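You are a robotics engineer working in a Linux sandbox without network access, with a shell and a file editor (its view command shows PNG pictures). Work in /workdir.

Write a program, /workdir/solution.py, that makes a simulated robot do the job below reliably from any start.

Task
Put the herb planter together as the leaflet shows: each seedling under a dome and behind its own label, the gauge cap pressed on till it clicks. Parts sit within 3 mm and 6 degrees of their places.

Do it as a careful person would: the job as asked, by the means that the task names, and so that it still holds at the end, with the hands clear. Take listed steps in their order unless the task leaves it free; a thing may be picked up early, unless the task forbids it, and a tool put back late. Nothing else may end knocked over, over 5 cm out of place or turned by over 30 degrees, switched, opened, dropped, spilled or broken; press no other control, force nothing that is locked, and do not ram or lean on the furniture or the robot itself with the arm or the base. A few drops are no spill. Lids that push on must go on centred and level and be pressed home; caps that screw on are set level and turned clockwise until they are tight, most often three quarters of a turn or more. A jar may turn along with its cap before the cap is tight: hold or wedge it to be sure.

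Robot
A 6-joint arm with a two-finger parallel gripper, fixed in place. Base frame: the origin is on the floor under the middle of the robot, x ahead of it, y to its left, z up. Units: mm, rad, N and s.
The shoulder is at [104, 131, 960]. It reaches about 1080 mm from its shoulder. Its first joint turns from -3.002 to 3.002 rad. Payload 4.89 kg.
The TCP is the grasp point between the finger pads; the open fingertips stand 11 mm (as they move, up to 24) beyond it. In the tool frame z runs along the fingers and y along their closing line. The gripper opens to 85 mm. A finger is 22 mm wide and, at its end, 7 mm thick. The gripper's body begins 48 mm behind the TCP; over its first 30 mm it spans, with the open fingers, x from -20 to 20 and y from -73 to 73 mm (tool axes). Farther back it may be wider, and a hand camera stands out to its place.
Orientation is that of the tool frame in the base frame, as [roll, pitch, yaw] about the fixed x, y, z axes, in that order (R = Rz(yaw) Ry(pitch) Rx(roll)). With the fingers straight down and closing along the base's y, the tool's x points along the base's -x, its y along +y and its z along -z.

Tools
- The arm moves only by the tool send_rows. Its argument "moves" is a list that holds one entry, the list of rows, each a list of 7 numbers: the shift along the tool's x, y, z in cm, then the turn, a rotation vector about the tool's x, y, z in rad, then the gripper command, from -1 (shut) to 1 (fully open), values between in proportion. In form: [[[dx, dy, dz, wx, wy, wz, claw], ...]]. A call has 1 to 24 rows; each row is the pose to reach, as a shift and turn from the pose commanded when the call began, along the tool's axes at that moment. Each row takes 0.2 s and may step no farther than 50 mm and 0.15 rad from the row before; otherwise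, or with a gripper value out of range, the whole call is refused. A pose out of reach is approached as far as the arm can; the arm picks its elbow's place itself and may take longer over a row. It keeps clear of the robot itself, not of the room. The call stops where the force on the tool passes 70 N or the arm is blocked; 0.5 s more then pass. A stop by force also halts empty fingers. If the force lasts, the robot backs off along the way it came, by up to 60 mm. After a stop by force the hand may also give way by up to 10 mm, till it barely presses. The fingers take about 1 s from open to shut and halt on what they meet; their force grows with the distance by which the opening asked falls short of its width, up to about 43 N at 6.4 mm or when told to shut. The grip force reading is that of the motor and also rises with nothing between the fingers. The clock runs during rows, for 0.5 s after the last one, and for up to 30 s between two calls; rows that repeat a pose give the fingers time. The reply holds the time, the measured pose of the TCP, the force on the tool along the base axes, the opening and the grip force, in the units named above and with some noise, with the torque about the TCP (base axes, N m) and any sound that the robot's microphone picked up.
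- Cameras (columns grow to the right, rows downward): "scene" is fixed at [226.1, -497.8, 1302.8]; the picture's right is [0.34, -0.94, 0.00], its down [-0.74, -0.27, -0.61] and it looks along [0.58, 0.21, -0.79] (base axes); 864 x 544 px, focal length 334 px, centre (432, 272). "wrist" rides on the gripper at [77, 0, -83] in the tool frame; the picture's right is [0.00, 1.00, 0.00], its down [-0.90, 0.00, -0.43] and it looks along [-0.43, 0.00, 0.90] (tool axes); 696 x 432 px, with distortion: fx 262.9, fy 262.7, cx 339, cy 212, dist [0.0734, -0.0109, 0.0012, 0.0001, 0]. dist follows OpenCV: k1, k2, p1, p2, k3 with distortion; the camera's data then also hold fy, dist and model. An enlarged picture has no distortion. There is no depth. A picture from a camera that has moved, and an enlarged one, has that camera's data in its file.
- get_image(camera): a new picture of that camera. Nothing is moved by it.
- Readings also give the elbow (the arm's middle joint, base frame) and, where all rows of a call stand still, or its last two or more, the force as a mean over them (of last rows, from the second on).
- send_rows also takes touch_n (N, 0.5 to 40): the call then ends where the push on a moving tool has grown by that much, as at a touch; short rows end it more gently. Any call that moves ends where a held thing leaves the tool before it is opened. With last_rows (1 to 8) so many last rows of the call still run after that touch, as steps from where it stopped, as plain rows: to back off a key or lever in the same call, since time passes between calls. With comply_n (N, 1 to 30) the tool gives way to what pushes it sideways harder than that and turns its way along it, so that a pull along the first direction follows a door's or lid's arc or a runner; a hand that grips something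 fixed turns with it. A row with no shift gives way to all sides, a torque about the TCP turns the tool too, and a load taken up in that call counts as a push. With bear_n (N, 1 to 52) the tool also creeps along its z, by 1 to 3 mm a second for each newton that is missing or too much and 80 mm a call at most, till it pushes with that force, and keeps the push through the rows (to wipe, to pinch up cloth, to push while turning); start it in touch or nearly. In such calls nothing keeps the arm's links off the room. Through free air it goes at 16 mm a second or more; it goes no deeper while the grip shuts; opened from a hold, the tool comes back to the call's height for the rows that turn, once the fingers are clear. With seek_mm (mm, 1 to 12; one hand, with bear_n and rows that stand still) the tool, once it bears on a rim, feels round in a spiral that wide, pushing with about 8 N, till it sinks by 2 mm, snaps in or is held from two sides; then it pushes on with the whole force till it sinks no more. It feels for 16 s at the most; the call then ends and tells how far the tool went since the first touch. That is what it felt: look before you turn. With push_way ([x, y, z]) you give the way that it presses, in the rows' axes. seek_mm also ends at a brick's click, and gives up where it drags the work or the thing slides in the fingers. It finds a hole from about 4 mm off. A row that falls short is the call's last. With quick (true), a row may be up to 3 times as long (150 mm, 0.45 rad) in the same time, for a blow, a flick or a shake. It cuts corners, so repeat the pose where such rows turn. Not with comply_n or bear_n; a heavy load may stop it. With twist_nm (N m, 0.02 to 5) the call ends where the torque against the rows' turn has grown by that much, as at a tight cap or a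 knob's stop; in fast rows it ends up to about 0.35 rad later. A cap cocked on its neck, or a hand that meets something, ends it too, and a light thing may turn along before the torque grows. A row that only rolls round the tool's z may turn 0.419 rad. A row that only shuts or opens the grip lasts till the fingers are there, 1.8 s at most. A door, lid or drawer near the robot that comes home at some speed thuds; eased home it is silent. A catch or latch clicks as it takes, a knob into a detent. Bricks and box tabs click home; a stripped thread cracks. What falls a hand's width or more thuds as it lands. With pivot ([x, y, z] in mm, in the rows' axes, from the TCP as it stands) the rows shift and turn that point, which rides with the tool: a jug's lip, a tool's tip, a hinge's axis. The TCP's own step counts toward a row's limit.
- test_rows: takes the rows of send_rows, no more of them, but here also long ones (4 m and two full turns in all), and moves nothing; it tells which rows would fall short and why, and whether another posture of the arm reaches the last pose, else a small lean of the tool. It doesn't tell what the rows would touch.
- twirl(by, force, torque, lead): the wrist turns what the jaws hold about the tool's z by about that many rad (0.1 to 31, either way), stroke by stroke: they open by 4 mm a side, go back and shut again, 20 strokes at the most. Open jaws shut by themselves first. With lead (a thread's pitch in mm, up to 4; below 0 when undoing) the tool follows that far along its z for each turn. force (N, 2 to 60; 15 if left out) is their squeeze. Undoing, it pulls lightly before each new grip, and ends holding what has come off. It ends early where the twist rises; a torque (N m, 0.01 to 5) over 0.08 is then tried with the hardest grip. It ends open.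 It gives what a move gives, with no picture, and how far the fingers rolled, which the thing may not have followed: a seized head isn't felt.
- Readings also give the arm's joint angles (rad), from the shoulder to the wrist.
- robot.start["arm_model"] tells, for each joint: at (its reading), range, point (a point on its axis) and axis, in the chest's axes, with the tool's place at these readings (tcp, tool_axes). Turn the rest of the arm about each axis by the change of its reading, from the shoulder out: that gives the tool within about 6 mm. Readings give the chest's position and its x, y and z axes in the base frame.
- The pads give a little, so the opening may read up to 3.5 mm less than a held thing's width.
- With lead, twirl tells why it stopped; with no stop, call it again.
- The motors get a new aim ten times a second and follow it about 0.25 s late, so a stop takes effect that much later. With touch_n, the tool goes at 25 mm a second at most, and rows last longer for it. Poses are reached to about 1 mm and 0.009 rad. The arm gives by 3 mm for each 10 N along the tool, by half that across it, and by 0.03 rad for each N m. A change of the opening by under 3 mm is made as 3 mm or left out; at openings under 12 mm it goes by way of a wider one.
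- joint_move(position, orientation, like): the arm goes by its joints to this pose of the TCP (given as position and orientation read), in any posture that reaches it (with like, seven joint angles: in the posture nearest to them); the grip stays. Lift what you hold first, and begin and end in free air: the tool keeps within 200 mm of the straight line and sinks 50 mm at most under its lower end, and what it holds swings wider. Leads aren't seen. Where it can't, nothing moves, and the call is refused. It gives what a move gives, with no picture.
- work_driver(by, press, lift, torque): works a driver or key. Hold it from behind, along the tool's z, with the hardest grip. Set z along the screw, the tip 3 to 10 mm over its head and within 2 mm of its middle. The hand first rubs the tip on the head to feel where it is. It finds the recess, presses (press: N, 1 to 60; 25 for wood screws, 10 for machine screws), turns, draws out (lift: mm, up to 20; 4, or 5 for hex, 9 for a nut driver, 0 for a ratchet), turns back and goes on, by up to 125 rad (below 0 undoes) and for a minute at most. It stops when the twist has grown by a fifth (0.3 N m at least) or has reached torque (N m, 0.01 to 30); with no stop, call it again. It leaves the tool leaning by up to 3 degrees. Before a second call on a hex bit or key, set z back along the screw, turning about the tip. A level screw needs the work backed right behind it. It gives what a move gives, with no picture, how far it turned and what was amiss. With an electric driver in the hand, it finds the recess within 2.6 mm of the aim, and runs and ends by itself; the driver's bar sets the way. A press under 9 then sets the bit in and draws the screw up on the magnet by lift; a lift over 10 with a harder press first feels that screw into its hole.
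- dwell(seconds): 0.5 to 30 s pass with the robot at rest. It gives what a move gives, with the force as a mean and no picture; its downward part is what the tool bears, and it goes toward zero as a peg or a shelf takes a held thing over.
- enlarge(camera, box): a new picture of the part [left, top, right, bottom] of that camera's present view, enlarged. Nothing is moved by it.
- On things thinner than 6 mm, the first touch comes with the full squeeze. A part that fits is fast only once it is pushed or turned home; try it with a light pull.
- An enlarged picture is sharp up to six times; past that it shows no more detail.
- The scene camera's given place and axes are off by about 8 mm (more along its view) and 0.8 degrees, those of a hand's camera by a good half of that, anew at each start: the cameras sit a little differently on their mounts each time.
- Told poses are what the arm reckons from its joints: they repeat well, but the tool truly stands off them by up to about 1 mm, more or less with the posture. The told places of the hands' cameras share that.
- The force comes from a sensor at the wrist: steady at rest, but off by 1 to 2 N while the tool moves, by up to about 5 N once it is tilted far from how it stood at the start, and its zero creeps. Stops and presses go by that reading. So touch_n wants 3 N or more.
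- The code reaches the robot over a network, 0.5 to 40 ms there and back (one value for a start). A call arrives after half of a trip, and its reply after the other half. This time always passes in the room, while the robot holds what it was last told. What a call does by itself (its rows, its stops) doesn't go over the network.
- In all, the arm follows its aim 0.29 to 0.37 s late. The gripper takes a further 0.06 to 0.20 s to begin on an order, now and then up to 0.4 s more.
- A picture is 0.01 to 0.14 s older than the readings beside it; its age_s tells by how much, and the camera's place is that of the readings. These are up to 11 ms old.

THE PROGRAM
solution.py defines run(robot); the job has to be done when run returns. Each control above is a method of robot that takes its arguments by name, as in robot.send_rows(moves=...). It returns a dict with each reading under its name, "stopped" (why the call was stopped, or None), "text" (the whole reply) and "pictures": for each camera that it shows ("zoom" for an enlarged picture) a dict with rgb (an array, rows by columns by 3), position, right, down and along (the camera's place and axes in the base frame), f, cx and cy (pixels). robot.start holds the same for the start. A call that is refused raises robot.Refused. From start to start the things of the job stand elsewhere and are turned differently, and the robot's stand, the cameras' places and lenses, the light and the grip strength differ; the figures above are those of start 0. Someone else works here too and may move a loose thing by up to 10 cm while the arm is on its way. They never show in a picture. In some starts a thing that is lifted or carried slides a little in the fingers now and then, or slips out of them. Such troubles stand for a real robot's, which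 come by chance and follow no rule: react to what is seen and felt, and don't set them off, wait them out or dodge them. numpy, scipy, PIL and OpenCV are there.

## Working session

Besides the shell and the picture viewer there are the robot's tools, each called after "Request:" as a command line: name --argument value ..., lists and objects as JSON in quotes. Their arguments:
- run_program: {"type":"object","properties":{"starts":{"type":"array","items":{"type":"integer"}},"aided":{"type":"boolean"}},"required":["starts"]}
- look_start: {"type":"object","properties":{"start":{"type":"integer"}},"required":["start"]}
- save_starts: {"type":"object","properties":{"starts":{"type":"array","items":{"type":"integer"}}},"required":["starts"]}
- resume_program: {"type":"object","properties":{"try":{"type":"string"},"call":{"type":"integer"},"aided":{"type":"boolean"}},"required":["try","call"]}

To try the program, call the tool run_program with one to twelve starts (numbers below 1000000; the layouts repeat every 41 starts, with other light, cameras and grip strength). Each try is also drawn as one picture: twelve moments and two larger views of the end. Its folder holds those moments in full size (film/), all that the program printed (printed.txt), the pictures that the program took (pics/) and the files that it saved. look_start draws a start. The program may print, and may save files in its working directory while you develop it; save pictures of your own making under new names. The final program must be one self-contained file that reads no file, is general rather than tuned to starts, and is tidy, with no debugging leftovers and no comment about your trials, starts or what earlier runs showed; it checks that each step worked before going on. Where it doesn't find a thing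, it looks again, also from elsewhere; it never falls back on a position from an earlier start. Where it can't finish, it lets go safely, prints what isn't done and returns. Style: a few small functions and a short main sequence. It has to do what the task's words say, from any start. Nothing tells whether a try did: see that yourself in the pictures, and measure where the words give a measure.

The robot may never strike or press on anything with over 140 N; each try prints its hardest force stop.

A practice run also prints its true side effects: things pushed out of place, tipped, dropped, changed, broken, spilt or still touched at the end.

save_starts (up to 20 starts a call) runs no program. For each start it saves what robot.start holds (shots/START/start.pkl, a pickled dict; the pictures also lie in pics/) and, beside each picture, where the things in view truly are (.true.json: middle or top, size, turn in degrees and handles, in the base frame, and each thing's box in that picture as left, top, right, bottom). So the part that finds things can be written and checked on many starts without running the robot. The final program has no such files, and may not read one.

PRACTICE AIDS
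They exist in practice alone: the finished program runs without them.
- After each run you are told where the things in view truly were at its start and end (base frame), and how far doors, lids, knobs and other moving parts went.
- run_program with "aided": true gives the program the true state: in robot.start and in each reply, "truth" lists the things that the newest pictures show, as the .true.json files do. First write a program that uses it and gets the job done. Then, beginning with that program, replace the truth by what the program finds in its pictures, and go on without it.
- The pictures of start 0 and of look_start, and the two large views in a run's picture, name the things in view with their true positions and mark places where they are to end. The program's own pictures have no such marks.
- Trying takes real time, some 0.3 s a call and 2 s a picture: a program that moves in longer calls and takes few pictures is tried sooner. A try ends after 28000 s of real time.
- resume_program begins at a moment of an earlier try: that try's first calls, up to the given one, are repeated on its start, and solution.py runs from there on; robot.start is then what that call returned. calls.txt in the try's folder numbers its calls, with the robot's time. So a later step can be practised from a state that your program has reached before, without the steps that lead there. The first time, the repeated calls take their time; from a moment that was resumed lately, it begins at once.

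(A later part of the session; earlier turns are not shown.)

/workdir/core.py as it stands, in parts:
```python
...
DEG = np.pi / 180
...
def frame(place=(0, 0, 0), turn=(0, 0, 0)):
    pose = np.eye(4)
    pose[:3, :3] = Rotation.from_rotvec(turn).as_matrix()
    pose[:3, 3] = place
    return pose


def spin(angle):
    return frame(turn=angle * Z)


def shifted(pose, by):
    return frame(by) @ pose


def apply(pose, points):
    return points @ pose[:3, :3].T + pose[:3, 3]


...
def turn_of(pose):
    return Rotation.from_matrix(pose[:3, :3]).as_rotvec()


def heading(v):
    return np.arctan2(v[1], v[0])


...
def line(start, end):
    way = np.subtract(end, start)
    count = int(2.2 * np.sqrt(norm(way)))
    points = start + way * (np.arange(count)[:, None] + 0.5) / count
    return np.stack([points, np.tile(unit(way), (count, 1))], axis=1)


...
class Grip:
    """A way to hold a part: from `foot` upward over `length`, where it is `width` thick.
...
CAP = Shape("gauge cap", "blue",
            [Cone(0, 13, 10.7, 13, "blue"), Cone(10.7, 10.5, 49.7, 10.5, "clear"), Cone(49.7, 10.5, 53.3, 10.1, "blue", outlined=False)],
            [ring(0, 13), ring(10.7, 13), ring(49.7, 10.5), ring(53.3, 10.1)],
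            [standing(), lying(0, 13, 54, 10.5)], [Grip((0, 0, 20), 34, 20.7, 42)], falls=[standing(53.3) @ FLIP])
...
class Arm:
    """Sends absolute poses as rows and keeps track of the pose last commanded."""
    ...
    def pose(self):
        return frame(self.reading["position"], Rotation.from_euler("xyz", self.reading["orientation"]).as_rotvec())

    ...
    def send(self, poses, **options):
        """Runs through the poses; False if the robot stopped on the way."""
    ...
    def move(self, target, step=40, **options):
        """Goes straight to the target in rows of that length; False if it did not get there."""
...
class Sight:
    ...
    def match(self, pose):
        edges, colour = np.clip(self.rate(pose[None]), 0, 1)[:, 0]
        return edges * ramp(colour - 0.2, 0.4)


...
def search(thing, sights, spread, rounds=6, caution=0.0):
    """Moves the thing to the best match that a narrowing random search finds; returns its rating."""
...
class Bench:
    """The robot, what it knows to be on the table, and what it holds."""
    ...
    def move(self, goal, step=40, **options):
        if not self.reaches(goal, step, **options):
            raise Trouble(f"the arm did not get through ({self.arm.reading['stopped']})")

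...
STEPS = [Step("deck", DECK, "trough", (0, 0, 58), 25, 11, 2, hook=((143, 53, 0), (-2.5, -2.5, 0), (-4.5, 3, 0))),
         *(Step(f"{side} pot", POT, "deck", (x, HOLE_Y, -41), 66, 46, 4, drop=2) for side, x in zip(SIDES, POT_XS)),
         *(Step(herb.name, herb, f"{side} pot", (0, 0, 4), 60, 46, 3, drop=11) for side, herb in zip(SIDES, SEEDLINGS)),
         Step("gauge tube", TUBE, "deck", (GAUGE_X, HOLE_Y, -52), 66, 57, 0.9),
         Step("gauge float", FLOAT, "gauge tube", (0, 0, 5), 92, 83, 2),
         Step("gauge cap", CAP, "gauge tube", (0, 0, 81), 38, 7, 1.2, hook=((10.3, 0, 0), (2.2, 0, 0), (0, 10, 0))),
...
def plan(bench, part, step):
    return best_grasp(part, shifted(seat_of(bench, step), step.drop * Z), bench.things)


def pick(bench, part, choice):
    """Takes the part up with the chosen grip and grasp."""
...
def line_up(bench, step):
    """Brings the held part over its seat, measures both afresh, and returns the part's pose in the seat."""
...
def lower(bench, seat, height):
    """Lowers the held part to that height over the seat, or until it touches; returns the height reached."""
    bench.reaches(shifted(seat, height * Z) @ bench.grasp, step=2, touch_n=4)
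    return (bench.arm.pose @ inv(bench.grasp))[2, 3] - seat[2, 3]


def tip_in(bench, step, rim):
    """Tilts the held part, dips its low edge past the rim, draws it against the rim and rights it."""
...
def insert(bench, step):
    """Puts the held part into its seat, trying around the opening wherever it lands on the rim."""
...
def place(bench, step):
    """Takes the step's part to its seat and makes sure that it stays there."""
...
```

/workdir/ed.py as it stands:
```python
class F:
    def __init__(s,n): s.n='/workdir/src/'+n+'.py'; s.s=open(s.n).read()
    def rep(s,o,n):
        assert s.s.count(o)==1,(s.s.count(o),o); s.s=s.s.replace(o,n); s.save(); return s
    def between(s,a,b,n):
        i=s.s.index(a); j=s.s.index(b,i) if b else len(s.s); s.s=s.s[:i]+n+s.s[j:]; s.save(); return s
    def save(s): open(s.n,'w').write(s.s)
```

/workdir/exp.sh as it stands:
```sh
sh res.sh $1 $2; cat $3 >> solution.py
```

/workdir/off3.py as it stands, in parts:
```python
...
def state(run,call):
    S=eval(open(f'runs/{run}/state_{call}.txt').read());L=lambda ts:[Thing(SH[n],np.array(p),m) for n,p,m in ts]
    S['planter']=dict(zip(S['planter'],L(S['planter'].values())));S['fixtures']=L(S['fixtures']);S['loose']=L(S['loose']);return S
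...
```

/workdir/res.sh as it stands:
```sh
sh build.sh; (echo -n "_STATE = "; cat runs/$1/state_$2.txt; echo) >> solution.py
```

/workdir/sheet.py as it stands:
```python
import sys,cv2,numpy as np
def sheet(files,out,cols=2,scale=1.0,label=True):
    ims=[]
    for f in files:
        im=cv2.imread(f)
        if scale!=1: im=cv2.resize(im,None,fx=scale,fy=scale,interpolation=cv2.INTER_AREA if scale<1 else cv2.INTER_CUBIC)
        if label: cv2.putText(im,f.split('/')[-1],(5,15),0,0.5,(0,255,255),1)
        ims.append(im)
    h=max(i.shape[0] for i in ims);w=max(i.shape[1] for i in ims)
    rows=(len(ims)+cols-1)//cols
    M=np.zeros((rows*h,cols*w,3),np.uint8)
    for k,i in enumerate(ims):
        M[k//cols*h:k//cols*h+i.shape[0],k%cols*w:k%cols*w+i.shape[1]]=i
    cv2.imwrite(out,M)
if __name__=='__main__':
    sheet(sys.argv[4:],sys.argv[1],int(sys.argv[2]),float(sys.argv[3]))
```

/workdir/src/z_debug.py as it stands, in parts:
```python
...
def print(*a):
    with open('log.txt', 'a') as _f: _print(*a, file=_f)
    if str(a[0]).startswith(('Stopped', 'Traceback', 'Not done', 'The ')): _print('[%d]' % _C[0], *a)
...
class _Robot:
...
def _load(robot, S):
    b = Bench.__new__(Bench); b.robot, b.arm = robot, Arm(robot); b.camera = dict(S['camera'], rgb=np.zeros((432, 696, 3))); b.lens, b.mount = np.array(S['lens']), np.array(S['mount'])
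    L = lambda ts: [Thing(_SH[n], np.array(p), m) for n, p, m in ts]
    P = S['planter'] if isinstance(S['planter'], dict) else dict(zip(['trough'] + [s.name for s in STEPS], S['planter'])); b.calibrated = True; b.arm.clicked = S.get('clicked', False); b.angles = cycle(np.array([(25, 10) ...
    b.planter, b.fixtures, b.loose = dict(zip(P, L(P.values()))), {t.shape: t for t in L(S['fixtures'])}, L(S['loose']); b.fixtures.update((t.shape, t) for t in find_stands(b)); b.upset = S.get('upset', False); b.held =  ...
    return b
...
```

View /workdir/tmp/s.jpg

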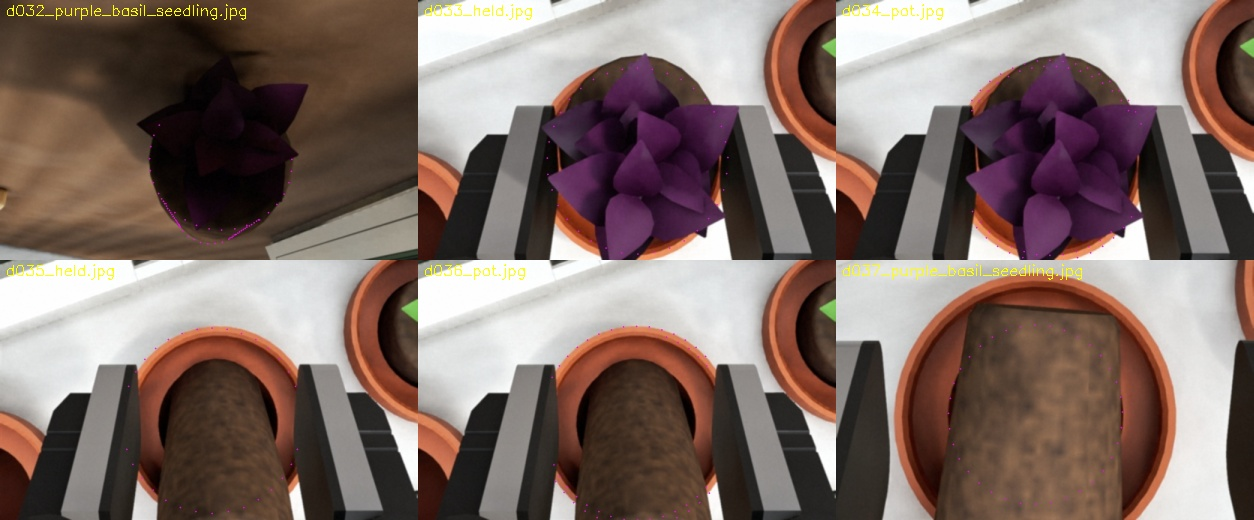

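```bash
cd /workdir && grep -E "hold" runs/048_start14/log.txt | sed -n '6,13p' | cut -c1-150; python - <<'E'
import glob,re,numpy as np
R=[]
for f in sorted(glob.glob('runs/0[34]*/log.txt')):
    inj=False
    for l in open(f):
        if l.startswith('PLACE'): step=l[6:].split(' call')[0]; inj=False
        if 'DROP inj' in l: inj=True
        m=re.match(r'\s+hold foot\(tool\)  \[(.*?)\] turn \[(.*?)\] m([\d.]+).*ERR \[(.*?)\] (\S+) tilt (\d+)',l)
        if m and not inj:
            a,b=np.array(m.group(1).split(),float),np.array(m.group(2).split(),float)
            R.append((max(np.abs(a).max(),np.abs(b).max()),f[5:-8],step,a,b,m.group(3),m.group(4),m.group(5),m.group(6)))
R.sort(key=lambda r:-r[0]); print(len(R))
for r in R[:8]: print(*r[1:])
print('low match'); 
for r in sorted(R,key=lambda r:float(r[5]))[:8]: print(*r[1:])
E
cat > fake.py <<'E'
import core, sys, glob, re, time, traceback
from off3 import *
np.set_printoptions(precision=1, suppress=True, linewidth=200)
class Fake:
    class Refused(Exception): pass
    def __init__(s, aim, b): s.T=aim.copy(); s.b=b; s.w=85; s.start=s.read(); s.n=0
    def read(s): return dict(position=s.T[:3,3].copy(), orientation=Rotation.from_matrix(s.T[:3,:3]).as_euler('xyz'), gripper_width=s.w, finger_force=20, stopped=None, text='', ft_force=[0,0,0])
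    def send_rows(s, moves, **k):
        r=moves[0][-1]; s.T=s.T@frame(np.array(r[:3])*10, r[3:6]); s.w=(r[6]+1)*42.5; s.n+=1
        return s.read()
Grip.holds=lambda s,r: True
Bench.look=lambda *a,**k: None
Bench.track=lambda *a,**k: None
core.measure_hold=lambda *a,**k: None
LOG=[]
def settle(bench, part, seat=None):
    return True
core.examine=settle
def load(run,call):
    S=state(run,call); b=Bench.__new__(Bench); b.robot=Fake(np.array(S['aim']),b); b.arm=Arm(b.robot); b.lens=np.array(S['lens'])
    b.planter,b.fixtures,b.loose=S['planter'],{t.shape:t for t in S['fixtures']},S['loose']; b.held=b.grasp=None; b.upset=False
    return b
def places(run): return {m.group(1):int(m.group(2)) for l in list(open(f'runs/{run}/log.txt'))[::-1] if (m:=re.match(r'PLACE (.*) call (\d+)',l))}
if __name__=='__main__':
    for run,call in (('048_start16',212),('048_start16',516)):
        b=load(run,call); step=[s for s in STEPS if s.name=={212:'right pot',516:'gauge float'}[call]][0]
        try: place(b,step); print('ok')
        except Trouble as e:
            tb=traceback.extract_tb(sys.exc_info()[2]); print(e,[(t.name,t.line[:70]) for t in tb[1:]]); print(b.arm.aim)
E
python fake.py
```

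```text
   hold foot(tool) [-6.  0.] [0. 0. 0.] turn [-0. -0. -0.] m0.48 w 32.0 #28 FAIL ERR [-49.7 -50.9] 59.7 tilt 0
   hold foot(tool) [ 15. 100.] [0. 0. 0.] turn [-0. -0.  0.] m0.33 w 32.0 #33  ERR [ 2.  -2.9] 2.8 tilt 8
   hold foot(tool) [33.  0.] [0. 0. 0.] turn [ 0. -0. -0.] m0.33 w 30.5 #35  ERR [-12.2  20.4] 33.7 tilt 44
   hold foot(tool) [34.  8.] [0. 0. 0.] turn [-0.  0. -0.] m0.41 w 30.5 #42  ERR [-0.5  1.1] -0.5 tilt 4
   hold foot(tool) [  8. 100.] [0. 0. 0.] turn [0. 0. 0.] m0.53 w 31.2 #48  ERR [-0.9  1. ] 3.3 tilt 9
   hold foot(tool)  [-2.1  0.7 -1.2] turn [ 0.3 -1.5 -0.5] m0.68 w 19.2 #54  ERR [1.2 0.1] 0.8 tilt 1
   hold foot(tool)  [-0.7  0.4 -0.5] turn [ 0.1 -0.3  0.2] m0.33 w 11.2 #60  ERR [0.2 0.8] -0.8 tilt 0
   hold foot(tool)  [-0.5  0.7  1. ] turn [-0.3 -0.2  0.1] m0.58 w 20.8 #66  ERR [0.4 0.4] -0.9 tilt 1
136
048_start16 left dome [-3.6  1.2 -0.3] [-0.8 -2.6 -0.1] 0.41 0.6 1.3 1.2 3
048_start17 right pot [-0.8  0.5  3. ] [ 0.2 -0.1 -0.1] 0.67  1.4 -0.9 -1.6 0
047_start12 right dome [ 0.5  0.6 -2.8] [-0.4  0.6  0. ] 0.32  0.8 -0.2 2.4 1
048_start17 left pot [-2.   0.1  2.7] [ 0.1 -0.4  0.1] 0.66 1.9 0.3 -1.2 0
047_start11 chive label [-0.6 -0.   2.6] [ 0.  -1.8  0.1] 0.58  0.6 -0.4 2.6 1
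048_start14 right pot [-0.8  0.1  2.6] [ 0.4 -0.  -0. ] 0.75  1.2 -0.4 -1.4 0
048_start16 basil label [-0.7 -0.2  2.6] [ 0.1 -0.4 -0.2] 0.75 -0.1  0.5 -0.9 1
048_start16 chive label [-0.9  0.3  1.4] [-0.1 -2.5 -0.7] 0.53  0.5 -0.1 2.4 1
low match
047_start10 right dome [-0.   0.2 -1.3] [-0.  -0.1 -0.1] 0.00 -0.2  1.  0.3 0
047_start10 left dome [ 1.2 -0.5 -0.5] [ 0.4  0.2 -0.2] 0.00 0.3 1.  -0.1 0
047_start10 middle dome [-0.1  0.7 -1. ] [-0.1  0.   0.1] 0.00 -0.2  0.7 -0.7 0
046_start2 gauge float [-0.7  0.8 -0.2] [-0.2 -0.7  0.1] 0.14 0.5 0.7 -0.2 0
048_start17 gauge float [-0.   0.1  0.8] [ 0.3 -0.2  0.2] 0.17 0.8 0.4 -0.1 0
046_start6 left dome [ 0.  -0.2 -0.4] [ 0.1 -0.2 -0.2] 0.19  0.3 -1.2 0.8 0
048_start9 gauge float [ 0.  -0.4  1.2] [ 0.2 -0.1  0.2] 0.20 0.7 0.2 -1.1 0
048_start17 right dome [-0.6 -0.2  0.6] [ 0.2 -0.3 -0.1] 0.21 0.8 0.1 -0.9 0
ok
no free way was found [('place', 'pick(bench, part, choice)'), ('pick', 'bench.travel(raised(part.pose @ grasp, (part.pose @ grasp)[2, 3] + max'), ('travel', 'for corner in route(self.arm.aim, goal, points, self.things, TABLE + ('), ('route', 'raise Trouble("no free way was found")')]
[[  -0.8    0.7    0.   483.1]
 [   0.5    0.6    0.6 -627. ]
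 [   0.4    0.4   -0.8  919.8]
 [   0.     0.     0.     1. ]]
```

```bash
cd /workdir && sed -n '172,196p' runs/048_start14/log.txt | cut -c1-150; grep -n -A12 "PLACE gauge cap" runs/048_start14/log.txt | tail -13 | cut -c1-150;  python sheet.py tmp/s.jpg 3 0.6 runs/048_start14/d06[5-7]*.jpg runs/048_start14/d07[1-3]*.jpg
```

```text
   track gauge tube [ 565.6 -475.7  746. ]  moved [-0.9  0.8  0. ] m0.67 #56  ERR [0.7 1.4] 0.0 tilt 0
PLACE gauge float call 400 t 672.8
   examine gauge float [ 424.5 -721.5  802.6] m0.59 -> [ 424.2 -721.4  802.2] tilt 0 m0.65 #57 12s ERR [0.2 1.6] -0.4 tilt 0
   track gauge float [ 424.  -721.3  749.6]  moved [-0.   0.1  0. ] m0.72 #58  ERR [0.2 1.7] -0.4 tilt 0
   track gauge float [ 424.2 -721.4  749.6]  moved [ 0.1 -0.1  0. ] m0.68 #59  ERR [0.3 1.6] -0.4 tilt 0
   tilt 5 roll -0.03 w 11.2 f 20.2
  INSERT call 416
   hold foot(tool)  [-0.7  0.4 -0.5] turn [ 0.1 -0.3  0.2] m0.33 w 11.2 #60  ERR [0.2 0.8] -0.8 tilt 0
   track gauge tube [ 565.7 -475.8  746. ]  moved [ 0.1 -0.2  0. ] m0.64 #61  ERR [0.8 1.2] 0.0 tilt 0
      [424] stop: row 8: touch as was asked; the commanded [ 566.  -477.9  864.1] [-0.4, 0.0, 0.4] 11.2
   in at [-0.3 -0.8 -0.4] seat [ 565.7 -475.8  751. ] [-0.4, 0.0, 0.4]
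   track gauge float [ 565.7 -475.7  751. ]  moved [-0.   0.1  0. ] m0.83 #62  ERR [0.7 1.3] 0.0 tilt 0
PLACE gauge cap call 427 t 717.7
   examine gauge cap [ 454.  -489.7  766.6] m0.65 -> [ 454.  -489.6  766.7] tilt 0 m0.75 #63 15s ERR [0.  1.4] 0.0 tilt 0
   track gauge cap [ 454.1 -489.6  740. ]  moved [ 0.2 -0.1  0. ] m0.74 #64  ERR [0.2 1.3] 0.0 tilt 0
   track gauge cap [ 454.3 -489.6  740. ]  moved [0.1 0.  0. ] m0.69 #65  ERR [0.3 1.3] 0.0 tilt 0
      DROP injected gauge cap 45 call 442
   tilt 0 roll 0.99 w 20.8 f 21.2
  INSERT call 443
   hold foot(tool)  [-0.5  0.7  1. ] turn [-0.3 -0.2  0.1] m0.58 w 20.8 #66  ERR [0.4 0.4] -0.9 tilt 1
   track gauge tube [ 565.7 -475.3  746. ]  moved [0.  0.6 0. ] m0.66 #67  ERR [0.8 0.8] 0.0 tilt 0
      [449] stop: row 19: touch as was asked; the commande [ 565.3 -475.1  878. ] [-0.4, -0.3, 0.7] 20.8
      [451] stop: row 3: touch as was asked; the commanded [ 566.2 -477.2  878. ] [-0.3, 0.2, 2.7] 20.8
      [454] stop: row 6: touch as was asked; the commanded [ 565.  -474.3  877.9] [0.5, 0.4, 0.4] 20.8
      [456] stop: row 3: touch as was asked; the commanded [ 565.  -476.2  877.7] [0.3, 0.3, 2.8] 20.8
218:PLACE gauge cap call 516 t 866.7
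219-   examine gauge cap [ 453.3 -489.4  765.8] m0.69 -> [ 453.1 -489.6  766.5] tilt 0 m0.76 #68 24s ERR [0.1 0.4] -0.1 tilt 0
220-   track gauge cap [ 453.2 -489.5  739.9]  moved [0.2 0.  0. ] m0.75 #69  ERR [0.4 0.4] -0.1 tilt 0
221-   track gauge cap [ 453.4 -489.6  739.9]  moved [ 0.1 -0.   0. ] m0.71 #70  ERR [0.5 0.4] -0.1 tilt 0
222-   tilt 0 roll 1.01 w 20.8 f 20.8
223-  INSERT call 532
224-   hold foot(tool)  [-0.4  0.6  0.4] turn [-0.3  0.1  0.2] m0.58 w 20.8 #71  ERR [0.4 0.4] -0.7 tilt 0
225-   track gauge tube [ 566.2 -476.9  746. ]  moved [ 0.2 -0.6  0. ] m0.67 #72  ERR [0.3 1.2] -0.0 tilt 0
226-      [538] stop: row 18: touch as was asked; the commande [ 566.1 -477.   877.5] [-0.4, 0.0, 0.9] 20.8
227-      [540] stop: row 4: touch as was asked; the commanded [ 566.2 -477.7  877.5] [0.0, -0.2, 1.7] 20.8
228-      [543] stop: row 5: touch as was asked; the commanded [ 565.3 -475.8  877.6] [-0.5, 0.2, 1.1] 20.8
229-      [545] stop: row 3: touch as was asked; the commanded [ 565.9 -477.3  877.4] [0.0, 0.5, 1.1] 20.8
230-      [548] stop: row 5: touch as was asked; the commanded [ 564.6 -476.8  877.4] [-0.2, -0.4, 0.7] 20.8
```

View /workdir/tmp/s.jpg

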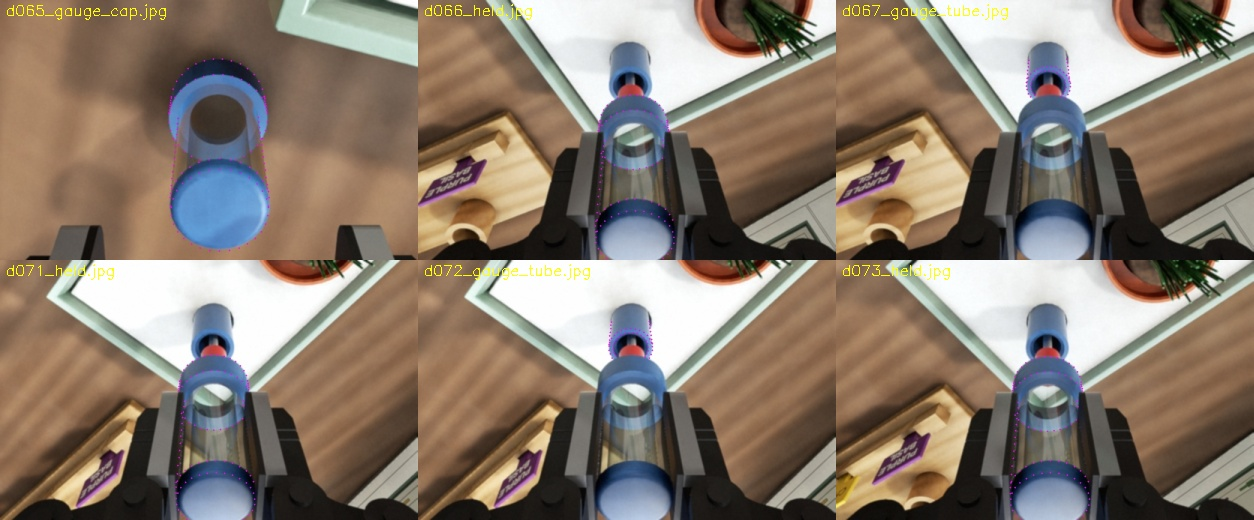

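```bash
cd /workdir && python - <<'E'
import glob,re,numpy as np
for name in ('gauge cap','deck','gauge tube'):
  print(name)
  for f in sorted(glob.glob('runs/0[34]*/log.txt')):
    step='';cur=None;out=[]
    for l in open(f):
        if l.startswith('PLACE'): step=l[6:].split(' call')[0]
        if step!=name: continue
        if 'INSERT' in l: cur=[]
        if cur is not None:
            m=re.search(r'stop: row (\d+).*\[([-\d. ]+)\] \[',l)
            if m: cur.append('%s@%.1f'%(m.group(1),float(m.group(2).split()[2])))
            if 'hold' in l: cur.append('|')
            if 'in at' in l or 'TROUBLE' in l:
                out.append(' '.join(cur[:9])+(' n=%d'%len(cur))+(' FAIL' if 'TROUBLE' in l else ' in '+l.split('[')[1].split(']')[0].split()[-1])); cur=None
    if out and (name=='gauge cap' or any(int(o.split('n=')[1].split()[0])>2 for o in out)): print('  ',f[5:-8],' // '.join(out))
E
```

```text
gauge cap
   030_start2 | 20@868.8 n=2 in 0.1
   030_start4 | 19@878.2 4@871.6 n=3 in -0.6
   030_start6 | 18@876.2 4@869.9 n=3 in 0.9
   042_start0 | 20@871.6 n=2 in -0.
   042_start1 | 20@870.9 n=2 in 0.2
   042_start3 | 20@871.3 n=2 in -0.6
   042_start5 | 20@871.7 n=2 in -0.3
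   042_start7 | 19@877.5 3@875.7 5@877.6 4@871.0 n=5 in -0.7
   042_start8 | 18@878.0 3@878.2 5@878.1 3@878.3 5@878.3 3@878.2 5@878.1 3@878.3 n=13 in 0.6
   046_start0 | 20@870.9 n=2 in -0.5
   046_start2 | 18@880.9 4@874.3 n=3 in 0.2
   046_start6 | 20@869.7 n=2 in 0.3
   047_start10 | 19@877.3 3@877.2 6@877.2 3@877.2 6@877.1 3@877.1 n=7 in -1.7
   047_start11 | 18@877.5 4@871.2 n=3 in 0.2
   047_start12 | 19@878.3 4@871.6 n=3 in 0.
   048_start14 | 19@878.0 3@878.0 6@877.9 3@877.7 5@878.0 3@877.9 6@878.0 3@877.7 n=15 FAIL // | 18@877.5 4@877.5 5@877.6 3@877.4 5@877.4 3@877.6 5@877.5 3@877.5 n=24 in -0.3
   048_start16 | n=1 FAIL // | 18@880.0 3@879.3 5@880.1 3@880.1 5@880.2 3@880.0 5@880.2 4@879.9 n=10 in 0.4
   048_start17 | 20@870.9 n=2 in -1.
   048_start9 | 18@880.0 3@879.4 5@879.6 3@879.8 5@879.5 3@879.9 5@879.8 3@879.9 n=14 in 0.4
deck
   030_start0 | 10@838.1 3@830.2 n=3 in 0.4
   046_start6 | 10@837.8 4@829.2 n=3 in 0.1
   048_start16 | 10@840.1 3@833.0 n=3 in 1.6
gauge tube
   042_start3 6@926.1 n=1 FAIL // | 7@890.6 5@890.7 5@890.3 6@890.0 6@890.2 5@890.0 5@890.7 | n=24 FAIL // | 7@891.9 5@891.8 5@891.6 5@891.7 6@891.6 5@891.7 5@892.1 | n=24 FAIL // 9@917.5 n=1 FAIL // | 15@830.8 n=2 in -0.2
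```

```bash
cd /workdir && cat > tmp/e1.py <<'E'

def run(robot):
  try:
    b=_load(_Robot(robot),_STATE); b.upset=False; step=[s for s in STEPS if s.shape is CAP][0]; _H[0]=step.name
    part=[t for t in b.loose if t.shape is CAP][0]
    pick(b,part,plan(b,part,step)); seat=line_up(b,step); arm=b.arm
    b.move(shifted(seat,(step.hover-2)*Z)@b.grasp)
    def show(tag):
        p=inv(seat)@arm.pose@inv(b.grasp); print(tag,'foot',np.round(p[:3,3],2).tolist(),'tilt',turn_of(p)/DEG,'F',arm.reading['ft_force'],'T',arm.reading['torque'])
    print('towards',heading(b.grasp[:3,0])/DEG, 'seat yaw',heading(seat[:3,0])/DEG)
    aim=shifted(seat,1.5*X); h=lower(b,aim,-2.5); show('rim'); print(arm.reading['text'][:600])
    rim=shifted(aim,h*Z)
    edge,aside,tilt=np.array(step.hook); towards=spin(heading(b.grasp[:3,0]))
    marks = np.array([(0, 0, 0), (1, 0.3, 1), (1, -0.3, 1), (-0.9, -0.57, 1), (-0.7, -0.65, 0)])
    way = [mark for a, c in zip(marks, marks[1:]) for mark in np.linspace(a, c, 4)[1:]]
    for shift,up,turn in way:
        m=frame(edge + shift * aside + up * step.entry * Z, turn * tilt * DEG) @ frame(-edge)
        want=rim@towards@m@inv(towards); arm.send([want@b.grasp]); show('step want %s'%np.round((inv(seat)@want)[:3,3],2).tolist())
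        if norm(arm.reading['ft_force'])>25: break
    for k in range(8):
        off=(1.0+0.8*(k%2))*spin(k*0.8+.3)[:3,0]; aim=shifted(seat,off)
        b.move(shifted(arm.aim@inv(b.grasp),6*Z)@b.grasp,step=3); b.move(shifted(aim,12*Z)@b.grasp,step=5)
        h=lower(b,aim,-2.5); show('k%d off %s'%(k,off))
        if h>3.5:
            t=arm.reading['time_s']; arm.send([arm.aim]*2,bear_n=10,seek_mm=3); arm.aim=arm.pose; show('  seek %.1fs'%(arm.reading['time_s']-t)); print('   ',[l for l in arm.reading['text'].split('\n') if not re.match(r'(time|posi|orien|ft_|torque|gripper|finger|joint|elbow|chest)',l)])
  except Exception: print(traceback.format_exc())
E
sh exp.sh 048_start14 427 tmp/e1.py
```

```text
(no output)
```

Request:
resume_program --try "048_start14" --call 427 --aided true

```text
start 14: the program ran to its end; ended at 816 s after 52 calls; force stops 0; side effects: planter cap is still touched; picture: runs/049_start14/film.png
truly, at the start (base frame, mm): planter deck middle [582.0, -217.0, 750.0], turned -136.0 degrees; planter pot middle [898.0, 42.0, 769.0], turned -31.0 degrees; basil seedling middle [893.0, -262.0, 791.0], turned -132.0 degrees; basil label middle [361.0, -703.0, 774.0], turned -139.0 degrees; seedling dome middle [424.0, -398.0, 777.0], turned -146.0 degrees; planter pot middle [764.0, -232.0, 769.0], turned 137.0 degrees; purple basil seedling middle [846.0, -316.0, 791.0], turned -132.0 degrees; purple basil label middle [475.0, -605.0, 774.0], turned -139.0 degrees; seedling dome middle [319.0, -518.0, 777.0], turned -152.0 degrees; planter pot middle [789.0, -136.0, 769.0], turned 0.0 degrees; chive seedling middle [941.0, -209.0, 794.0], turned -132.0 degrees; chive label middle [418.0, -654.0, 774.0],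 turned -139.0 degrees; seedling dome middle [348.0, -603.0, 777.0], turned -136.0 degrees; gauge tube middle [485.0, -670.0, 794.0], turned -139.0 degrees; gauge float middle [424.0, -723.0, 803.0], turned -139.0 degrees; gauge cap middle [454.0, -491.0, 767.0], turned -152.0 degrees
truly, at the end (base frame, mm): planter deck middle [632.0, -392.0, 808.0], turned -135.0 degrees; planter pot middle [614.0, -431.0, 786.0], turned -95.0 degrees; basil label middle [361.0, -703.0, 774.0], turned -139.0 degrees; seedling dome middle [424.0, -398.0, 777.0], turned -146.0 degrees; purple basil seedling middle [664.0, -378.0, 807.0], turned -59.0 degrees; purple basil label middle [475.0, -605.0, 774.0], turned -139.0 degrees; seedling dome middle [319.0, -518.0, 777.0], turned -152.0 degrees; planter pot middle [664.0, -378.0, 786.0], turned -62.0 degrees; chive seedling middle [614.0, -431.0, 810.0], turned -161.0 degrees; chive label middle [418.0, -654.0, 774.0], turned -139.0 degrees; seedling dome middle [348.0, -603.0, 777.0], turned -136.0 degrees; gauge tube middle [567.0, -478.0, 790.0], turned -114.0 degrees; gauge float middle [567.0, -479.0, 804.0], turned -123.0 degrees; gauge cap middle [567.0, -477.0, 853.0], turned -107.0 degrees; planter trough middle [632.0, -392.0, 775.0], turned -135.0 degrees; label holder middle [437.0, -677.0, 758.0], turned -139.0 degrees
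```

```bash
cd /workdir && cat runs/049_start14/log.txt | cut -c1-330 | grep -vE "^(time|posi|orien|ft_|torque|gripper|finger|joint|elbow|chest)"
```

```text
   track gauge cap [ 454.2 -489.6  740. ]  moved [0.2 0.1 0. ] m0.74 #1  ERR [0.2 1.4] 0.0 tilt 0
   track gauge cap [ 454.5 -489.9  740. ]  moved [ 0.3 -0.3  0. ] m0.70 #2  ERR [0.5 1.1] 0.0 tilt 0
   tilt 0 roll 0.99 w 20.8 f 20.9
   hold foot(tool)  [0.  0.7 0.3] turn [-0.2  0.2  0. ] m0.58 w 20.8 #3  ERR [0.5 0.8] -0.3 tilt 0
   track gauge tube [ 565.7 -476.   746. ]  moved [ 0.  -0.2  0. ] m0.63 #4  ERR [0.8 0. ] 0.0 tilt 0
towards 60.02002069217578 seat yaw 45.18576351383306
      [441] stop: row 19: touch as was asked; the commande [ 566.3 -476.6  877.4] [0.0, 0.5, 0.2] 20.8
rim foot [0.49, -1.42, 6.28] tilt [-0.3 -0.1  0. ] F [0.0, 0.5, 0.2] T [-0.1, -0.03, 0.02]
stopped in row 19: the force on the tool changed by as much as was asked; the commanded pose now lies on the row's line, as far along as the tool got
step want [1.43, -0.41, 7.58] foot [1.39, -0.21, 7.56] tilt [-2.7  2.   0.1] F [-0.2, -0.1, 0.0] T [0.01, -0.03, 0.01]
step want [1.82, 0.27, 8.88] foot [1.92, 1.36, 8.49] tilt [-5.6  3.7  0.1] F [0.1, 0.1, -0.3] T [-0.04, 0.01, 0.01]
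step want [2.23, 0.98, 10.17] foot [2.2, 1.0, 9.86] tilt [-8.3  5.3  0.1] F [-0.5, -0.2, -0.3] T [0.01, -0.08, 0.03]
step want [2.23, 0.98, 8.77] foot [2.98, 1.64, 8.66] tilt [-8.3  5.3  0.1] F [0.1, -0.1, -0.9] T [-0.03, -0.01, 0.02]
step want [2.23, 0.98, 7.37] foot [1.91, 0.86, 7.86] tilt [-8.3  5.3  0.1] F [-0.2, -0.1, 0.0] T [-0.01, -0.04, 0.04]
step want [2.23, 0.98, 5.97] foot [2.55, 1.5, 6.56] tilt [-8.3  5.3  0.1] F [0.0, 0.2, 1.4] T [-0.06, 0.04, 0.02]
step want [1.54, -0.23, 5.34] foot [1.34, 0.13, 5.15] tilt [-8.3  5.4  0.1] F [-0.2, -0.1, -0.8] T [-0.04, -0.04, 0.04]
step want [0.84, -1.44, 4.71] foot [0.63, -0.69, 5.06] tilt [-8.3  5.3  0.1] F [-0.5, 0.1, -0.4] T [-0.05, -0.05, 0.03]
step want [0.15, -2.64, 4.08] foot [0.63, -1.96, 4.06] tilt [-8.3  5.3  0.1] F [-0.6, 0.3, -0.1] T [-0.07, -0.09, 0.05]
step want [0.18, -2.59, 3.3] foot [0.45, -2.04, 2.89] tilt [-5.6  3.5  0.1] F [0.0, 0.2, -0.4] T [-0.05, 0.01, 0.02]
step want [0.22, -2.51, 2.52] foot [0.3, -1.76, 2.16] tilt [-2.8  1.9  0.1] F [-0.2, 0.2, -0.6] T [-0.05, -0.03, 0.02]
step want [0.29, -2.4, 1.73] foot [0.68, -2.6, 1.58] tilt [0.  0.2 0.1] F [-0.2, 0.0, -0.4] T [0.0, -0.02, 0.01]
      [456] stop: row 5: touch as was asked; the commanded [ 566.2 -475.5  877.5] [-0.4, 0.6, 0.1] 20.8
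k0 off [1.  0.3 0. ] foot [0.97, -0.34, 6.38] tilt [0.  0.2 0.1] F [-0.4, 0.6, 0.1] T [-0.1, -0.04, 0.02]
  seek 17.2s foot [0.48, -2.38, 5.67] tilt [ 0.2  0.5 -0.7] F [-2.1, 1.5, 7.5] T [-0.04, 0.15, 0.0]
    ['mean force: [-0.86, -0.24, 7.69]', 'the tool went since the first touch: [1.4, -1.2, -0.5]']
      [460] stop: row 5: touch as was asked; the commanded [ 566.4 -475.1  876.8] [0.3, -0.9, 0.6] 20.8
k1 off [0.8 1.6 0. ] foot [1.39, -0.3, 5.68] tilt [-0.1  0.2  0.3] F [0.3, -0.9, 0.6] T [0.12, 0.04, 0.01]
      [461] stop: row 2: it sank and bears again, or is he [ 567.6 -477.7  869.4] [-0.5, 0.3, 0.2] 20.8
      [461] heard: snap
  seek 10.3s foot [0.79, -2.65, -1.72] tilt [ 0.3 -0.3  0.2] F [-0.5, 0.3, 0.2] T [-0.08, -0.03, 0.01]
    ['mean force: [-2.01, -0.86, 7.24]', 'the tool went since the first touch: [0.9, -2.8, -7.3]', 'heard: snap', 'stopped in row 2: it sank and bears again, or is held from two sides; the commanded pose is now the measured one']
      [464] stop: row 9: touch as was asked; the commanded [ 565.2 -475.7  869.2] [0.2, 0.1, 0.5] 20.8
k2 off [-0.3  0.9  0. ] foot [0.32, 0.12, -1.92] tilt [-0.1 -0.1  0.2] F [0.2, 0.1, 0.5] T [-0.14, -0.07, 0.03]
k3 off [-1.6  0.8  0. ] foot [-0.16, 1.52, -1.82] tilt [-0.4  0.1  0.3] F [1.2, -1.3, 1.0] T [-0.23, -0.15, 0.02]
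k4 off [-0.9 -0.4  0. ] foot [-0.82, 1.11, -1.62] tilt [-0.1 -0.1 -0.3] F [-0.4, -0.5, 2.1] T [0.06, -0.09, 0.01]
k5 off [-0.7 -1.6  0. ] foot [-1.63, -0.39, -1.62] tilt [ 0.1  0.2 -0.3] F [0.4, -0.7, 1.6] T [0.09, 0.06, 0.02]
k6 off [ 0.4 -0.9  0. ] foot [-0.93, -0.68, -1.82] tilt [ 0.1  0.2 -0.3] F [-0.4, -0.4, 1.9] T [0.05, -0.04, 0.01]
k7 off [ 1.7 -0.7  0. ] foot [0.44, -1.77, -1.92] tilt [-0.1 -0.2  0.1] F [-0.8, 0.2, 2.8] T [-0.03, -0.08, 0.03]
```

```bash
cd /workdir && python - <<'E'
from ed import F
F('g_job').between("def tip_in(","def insert(",'''def tip_in(bench, step, rim):
    """Lifts and tilts the held part, dips its low edge past the rim, draws it against the rim and rights it."""
    edge, aside, tilt = np.array(step.hook)
    towards = spin(heading(bench.grasp[:3, 0]) * step.shape.round)
    marks = np.array([(0, 0.5, 0), (1, 0.5, 1), (1, 0.3, 1), (1, -0.3, 1), (-0.9, -0.55, 1), (-0.6, -0.55, 0)])
    way = [mark for a, b in zip(marks, marks[1:]) for mark in np.linspace(a, b, 4, endpoint=False)] + [marks[-1]]
    moves = [frame(edge + shift * aside + up * step.entry * Z, turn * tilt * DEG) @ frame(-edge) for shift, up, turn in way]
    bench.arm.send([rim @ towards @ move @ inv(towards) @ bench.grasp for move in moves], touch_n=18)


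''')
E
cat > tmp/e1.py <<'E'

def run(robot):
  try:
    b=_load(_Robot(robot),_STATE); b.upset=False; step=[s for s in STEPS if s.shape is CAP][0]; _H[0]=step.name
    part=[t for t in b.loose if t.shape is CAP][0]
    pick(b,part,plan(b,part,step)); arm=b.arm
    def show(tag):
        p=inv(seat)@arm.pose@inv(b.grasp); print(tag,'foot',p[:3,3],'F',arm.reading['ft_force'], arm.clicked)
    for k in range(12):
        seat=line_up(b,step); b.move(shifted(seat,(step.hover-2)*Z)@b.grasp)
        off=(0.8+0.5*(k%3))*spin(k*1.1+.3)[:3,0]; aim=shifted(seat,off)
        h=lower(b,aim,3); show('k%d off %s'%(k,inv(seat)[:3,:3]@off))
        if h>4.5:
            tip_in(b,step,shifted(aim,h*Z)); show('    tipped')
        b.move(shifted(arm.aim@inv(b.grasp),12*Z)@b.grasp,step=3)
  except Exception: print(traceback.format_exc())
E
sh exp.sh 048_start14 427 tmp/e1.py
```

```text
(no output)
```

Request:
resume_program --try "048_start14" --call 427

```text
start 14: the program ran to its end; ended at 920 s after 112 calls; force stops 0; side effects: planter cap is still touched; picture: runs/050_start14/film.png
truly, at the start (base frame, mm): planter deck middle [582.0, -217.0, 750.0], turned -136.0 degrees; planter pot middle [898.0, 42.0, 769.0], turned -31.0 degrees; basil seedling middle [893.0, -262.0, 791.0], turned -132.0 degrees; basil label middle [361.0, -703.0, 774.0], turned -139.0 degrees; seedling dome middle [424.0, -398.0, 777.0], turned -146.0 degrees; planter pot middle [764.0, -232.0, 769.0], turned 137.0 degrees; purple basil seedling middle [846.0, -316.0, 791.0], turned -132.0 degrees; purple basil label middle [475.0, -605.0, 774.0], turned -139.0 degrees; seedling dome middle [319.0, -518.0, 777.0], turned -152.0 degrees; planter pot middle [789.0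, -136.0, 769.0], turned 0.0 degrees; chive seedling middle [941.0, -209.0, 794.0], turned -132.0 degrees; chive label middle [418.0, -654.0, 774.0], turned -139.0 degrees; seedling dome middle [348.0, -603.0, 777.0], turned -136.0 degrees; gauge tube middle [485.0, -670.0, 794.0], turned -139.0 degrees; gauge float middle [424.0, -723.0, 803.0], turned -139.0 degrees; gauge cap middle [454.0, -491.0, 767.0], turned -152.0 degrees
truly, at the end (base frame, mm): planter deck middle [632.0, -392.0, 808.0], turned -135.0 degrees; planter pot middle [614.0, -431.0, 786.0], turned -95.0 degrees; basil seedling middle [715.0, -327.0, 807.0], turned -155.0 degrees; basil label middle [361.0, -703.0, 774.0], turned -139.0 degrees; seedling dome middle [424.0, -398.0, 777.0], turned -146.0 degrees; planter pot middle [715.0, -328.0, 786.0], turned 131.0 degrees; purple basil seedling middle [665.0, -378.0, 807.0], turned -59.0 degrees; purple basil label middle [475.0, -605.0, 774.0], turned -139.0 degrees; seedling dome middle [319.0, -518.0, 777.0], turned -152.0 degrees; planter pot middle [664.0, -378.0, 786.0], turned -62.0 degrees; chive seedling middle [614.0, -431.0, 810.0], turned -161.0 degrees; chive label middle [418.0, -654.0, 774.0], turned -139.0 degrees; seedling dome middle [348.0, -603.0, 777.0], turned -136.0 degrees; gauge tube middle [566.0, -478.0, 790.0], turned -103.0 degrees; gauge float middle [567.0, -478.0, 804.0], turned -111.0 degrees; gauge cap middle [568.0, -479.0, 869.0], turned -107.0 degrees
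```

```bash
cd /workdir && cat runs/050_start14/log.txt | cut -c1-130 | grep -vE "hold|track|row 1[789]|row 20"
```

```text
   tilt 0 roll 0.99 w 20.8 f 20.5
k0 off [ 0.7 -0.4  0. ] foot [ 0.1 -0.8  6. ] F [-0.4, 0.3, 1.0] False
    tipped foot [ 0.  -1.8  5.8] F [-0.7, -0.2, 6.9] False
k1 off [ 1.2 -0.5  0. ] foot [ 1.2 -0.6  6.6] F [-0.3, -0.3, 0.8] False
    tipped foot [-0.3 -1.4  6.2] F [-0.5, 0.2, 8.9] False
k2 off [-1.1  1.4  0. ] foot [-0.8  0.7  5.6] F [-0.3, -0.2, 0.9] False
    tipped foot [-2.1 -0.6  5.5] F [0.1, 0.4, 8.6] False
k3 off [-0.3  0.7  0. ] foot [-0.9  0.9  6.2] F [-0.5, 0.4, 0.4] False
    tipped foot [-1.1 -0.4  1.9] F [-0.3, 0.7, -0.8] False
k4 off [-1.1 -0.7  0. ] foot [-0.6 -1.2  5.9] F [-0.2, 0.7, 0.6] False
    tipped foot [-2.2 -1.4  2.4] F [-0.5, 0.3, -0.2] False
k5 off [ 0.5 -1.7  0. ] foot [ 0.6 -1.7  6.3] F [0.0, -0.3, 1.1] False
    tipped foot [-0.5 -2.8  6.3] F [-1.0, 0.7, 9.0] False
k6 off [ 0.8 -0.3  0. ] foot [ 0.2 -0.1  6.1] F [0.2, 1.0, 1.1] False
    tipped foot [-1.  -1.8  5.6] F [-1.1, 1.0, 6.7] False
k7 off [0.6 1.2 0. ] foot [0.3 0.7 6.1] F [-0.3, -0.5, 0.6] False
    tipped foot [-0.7 -0.6  6.1] F [-1.2, 1.5, 7.3] False
k8 off [-0.5  1.7  0. ] foot [-0.2  1.1  6. ] F [-0.1, 0.3, 0.6] False
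    tipped foot [-1.1  0.6  6.1] F [1.0, 0.5, 9.2] False
k9 off [-0.8 -0.1  0. ] foot [-0.4 -0.1  3.4] F [-0.3, 0.5, -0.4] False
k10 off [-0.2 -1.3  0. ] foot [-0.  -1.2  3. ] F [-0.8, 0.4, 0.0] False
k11 off [ 1.  -1.5  0. ] foot [ 0.6 -1.5  5.9] F [-0.5, 0.2, 0.5] False
    tipped foot [-0.3 -2.4  6. ] F [-1.3, 0.4, 8.9] False
```

```bash
cd /workdir && cat > tmp/e1.py <<'E'

def run(robot):
  try:
    b=_load(_Robot(robot),_STATE); b.upset=False; step=[s for s in STEPS if s.shape is CAP][0]; _H[0]=step.name
    part=[t for t in b.loose if t.shape is CAP][0]
    pick(b,part,plan(b,part,step)); arm=b.arm
    towards=spin(heading(b.grasp[:3,0]))
    # (shift mm, up mm, tilt deg)
    V={'old':[(0,3,0),(2.2,2.1,10),(2.2,-2.1,10),(-2,-4,10),(-1.5,-4.5,0)],
       't16':[(0,3,0),(1.8,2,16),(1.8,-3,16),(-1.5,-4,16),(-1.5,-4,8),(-1,-4,0)],
       'soft':[(0,3,0),(1.8,2,10),(1.8,-2.5,10),(0,-3,10),(-1,-3.5,5),(-1,-4,0),(1,-4,0)],
       't6':[(0,3,0),(1.8,2,6),(1.8,-2,6),(-1.5,-3.5,6),(-1.5,-4,0),(1,-4,0)]}
    rng=np.random.default_rng(1)
    for k in range(40):
        if k%2==0: seat=line_up(b,step); b.move(shifted(seat,(step.hover-2)*Z)@b.grasp)
        else: b.move(shifted(seat,12*Z)@b.grasp,step=5)
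        name=list(V)[k%4]
        off=rng.uniform(.6,1.5)*spin(rng.uniform(0,6.3))[:3,0]; aim=shifted(seat,off)
        h=lower(b,aim,3); G=seat@towards
        def now():
            p=inv(G)@arm.pose@inv(b.grasp)@towards; e=apply(p,10.3*X)-10.3*X; f=np.array(arm.reading['ft_force'])@G[:3,:3]
            return '(%.1f %.1f %.1f|%.0f %.0f %.0f)'%(*e,*f)
        out=[now()]
        if h>4.5:
            rim=shifted(aim,h*Z); M=np.array(V[name],float); last=np.zeros(3)
            for m in M:
                ps=[rim@towards@frame(10.3*X+s*X+u*Z,t*DEG*Y)@frame(-10.3*X)@inv(towards)@b.grasp for s,u,t in np.linspace(last,m,6)[1:]]; last=m
                arm.send(ps); out.append(now())
            z=(inv(seat)@arm.pose@inv(b.grasp))[2,3]
            print('TRIAL',name,'IN ' if z<4.3 else 'out',out[0],*out[3:])
        else: print('TRIAL direct',out[0])
        if arm.clicked: print('TRIAL clicked'); break
        b.move(shifted(arm.aim@inv(b.grasp),12*Z)@b.grasp,step=3)
  except Exception: print(traceback.format_exc())
E
sh exp.sh 048_start14 427 tmp/e1.py
```

```text
(no output)
```

Request:
resume_program --try "048_start14" --call 427

```text
start 14: the program ran to its end; ended at 1134 s after 261 calls; force stops 0; side effects: planter cap is still touched; picture: runs/051_start14/film.png
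truly, at the start (base frame, mm): planter deck middle [582.0, -217.0, 750.0], turned -136.0 degrees; planter pot middle [898.0, 42.0, 769.0], turned -31.0 degrees; basil seedling middle [893.0, -262.0, 791.0], turned -132.0 degrees; basil label middle [361.0, -703.0, 774.0], turned -139.0 degrees; seedling dome middle [424.0, -398.0, 777.0], turned -146.0 degrees; planter pot middle [764.0, -232.0, 769.0], turned 137.0 degrees; purple basil seedling middle [846.0, -316.0, 791.0], turned -132.0 degrees; purple basil label middle [475.0, -605.0, 774.0], turned -139.0 degrees; seedling dome middle [319.0, -518.0, 777.0], turned -152.0 degrees; planter pot middle [789.0, -136.0, 769.0], turned 0.0 degrees; chive seedling middle [941.0, -209.0, 794.0], turned -132.0 degrees; chive label middle [418.0, -654.0, 774.0], turned -139.0 degrees; seedling dome middle [348.0, -603.0, 777.0], turned -136.0 degrees; gauge tube middle [485.0, -670.0, 794.0], turned -139.0 degrees; gauge float middle [424.0, -723.0, 803.0], turned -139.0 degrees; gauge cap middle [454.0, -491.0, 767.0], turned -152.0 degrees
truly, at the end (base frame, mm): planter deck middle [632.0, -393.0, 808.0], turned -135.0 degrees; planter pot middle [614.0, -432.0, 786.0], turned -95.0 degrees; basil label middle [361.0, -703.0, 774.0], turned -139.0 degrees; seedling dome middle [424.0, -398.0, 777.0], turned -146.0 degrees; purple basil seedling middle [665.0, -380.0, 807.0], turned -60.0 degrees; purple basil label middle [475.0, -605.0, 774.0], turned -139.0 degrees; seedling dome middle [319.0, -518.0, 777.0], turned -152.0 degrees; planter pot middle [664.0, -379.0, 786.0], turned -62.0 degrees; chive seedling middle [614.0, -432.0, 810.0], turned -161.0 degrees; chive label middle [418.0, -654.0, 774.0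], turned -139.0 degrees; seedling dome middle [348.0, -603.0, 777.0], turned -136.0 degrees; gauge tube middle [565.0, -480.0, 790.0], turned -96.0 degrees; gauge float middle [565.0, -481.0, 804.0], turned -108.0 degrees; gauge cap middle [565.0, -480.0, 868.0], turned -147.0 degrees; planter trough middle [632.0, -392.0, 775.0], turned -135.0 degrees; label holder middle [437.0, -677.0, 758.0], turned -139.0 degrees
[688] Traceback (most recent call last):
  File "solution.py", line 1567, in run
    if k%2==0: seat=line_up(b,step); b.move(shifted(seat,(step.hover-2)*Z)@b.grasp)
                    ~~~~~~~^^^^^^^^
  File "solution.py", line 1207, in line_up
    bench.travel(shifted(seat_of(bench, step), step.hover * Z) @ turn @ bench.grasp)
    ~~~~~~~~~~~~^^^^^^^^^^^^^^^^^^^^^^^^^^^^^^^^^^^^^^^^^^^^^^^^^^^^^^^^^^^^^^^^^^^^
  File "solution.py", line 938, in travel
    for corner in route(self.arm.aim, goal, points, self.things, TABLE + (30 if self.held else 110)):
                  ~~~~~^^^^^^^^^^^^^^^^^^^^^^^^^^^^^^^^^^^^^^^^^^^^^^^^^^^^^^^^^^^^^^^^^^^^^^^^^^^^^
  File "solution.py", line 855, in route
    raise Trouble("no free way was found")
<run_path>.Trouble: no free way was found
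```

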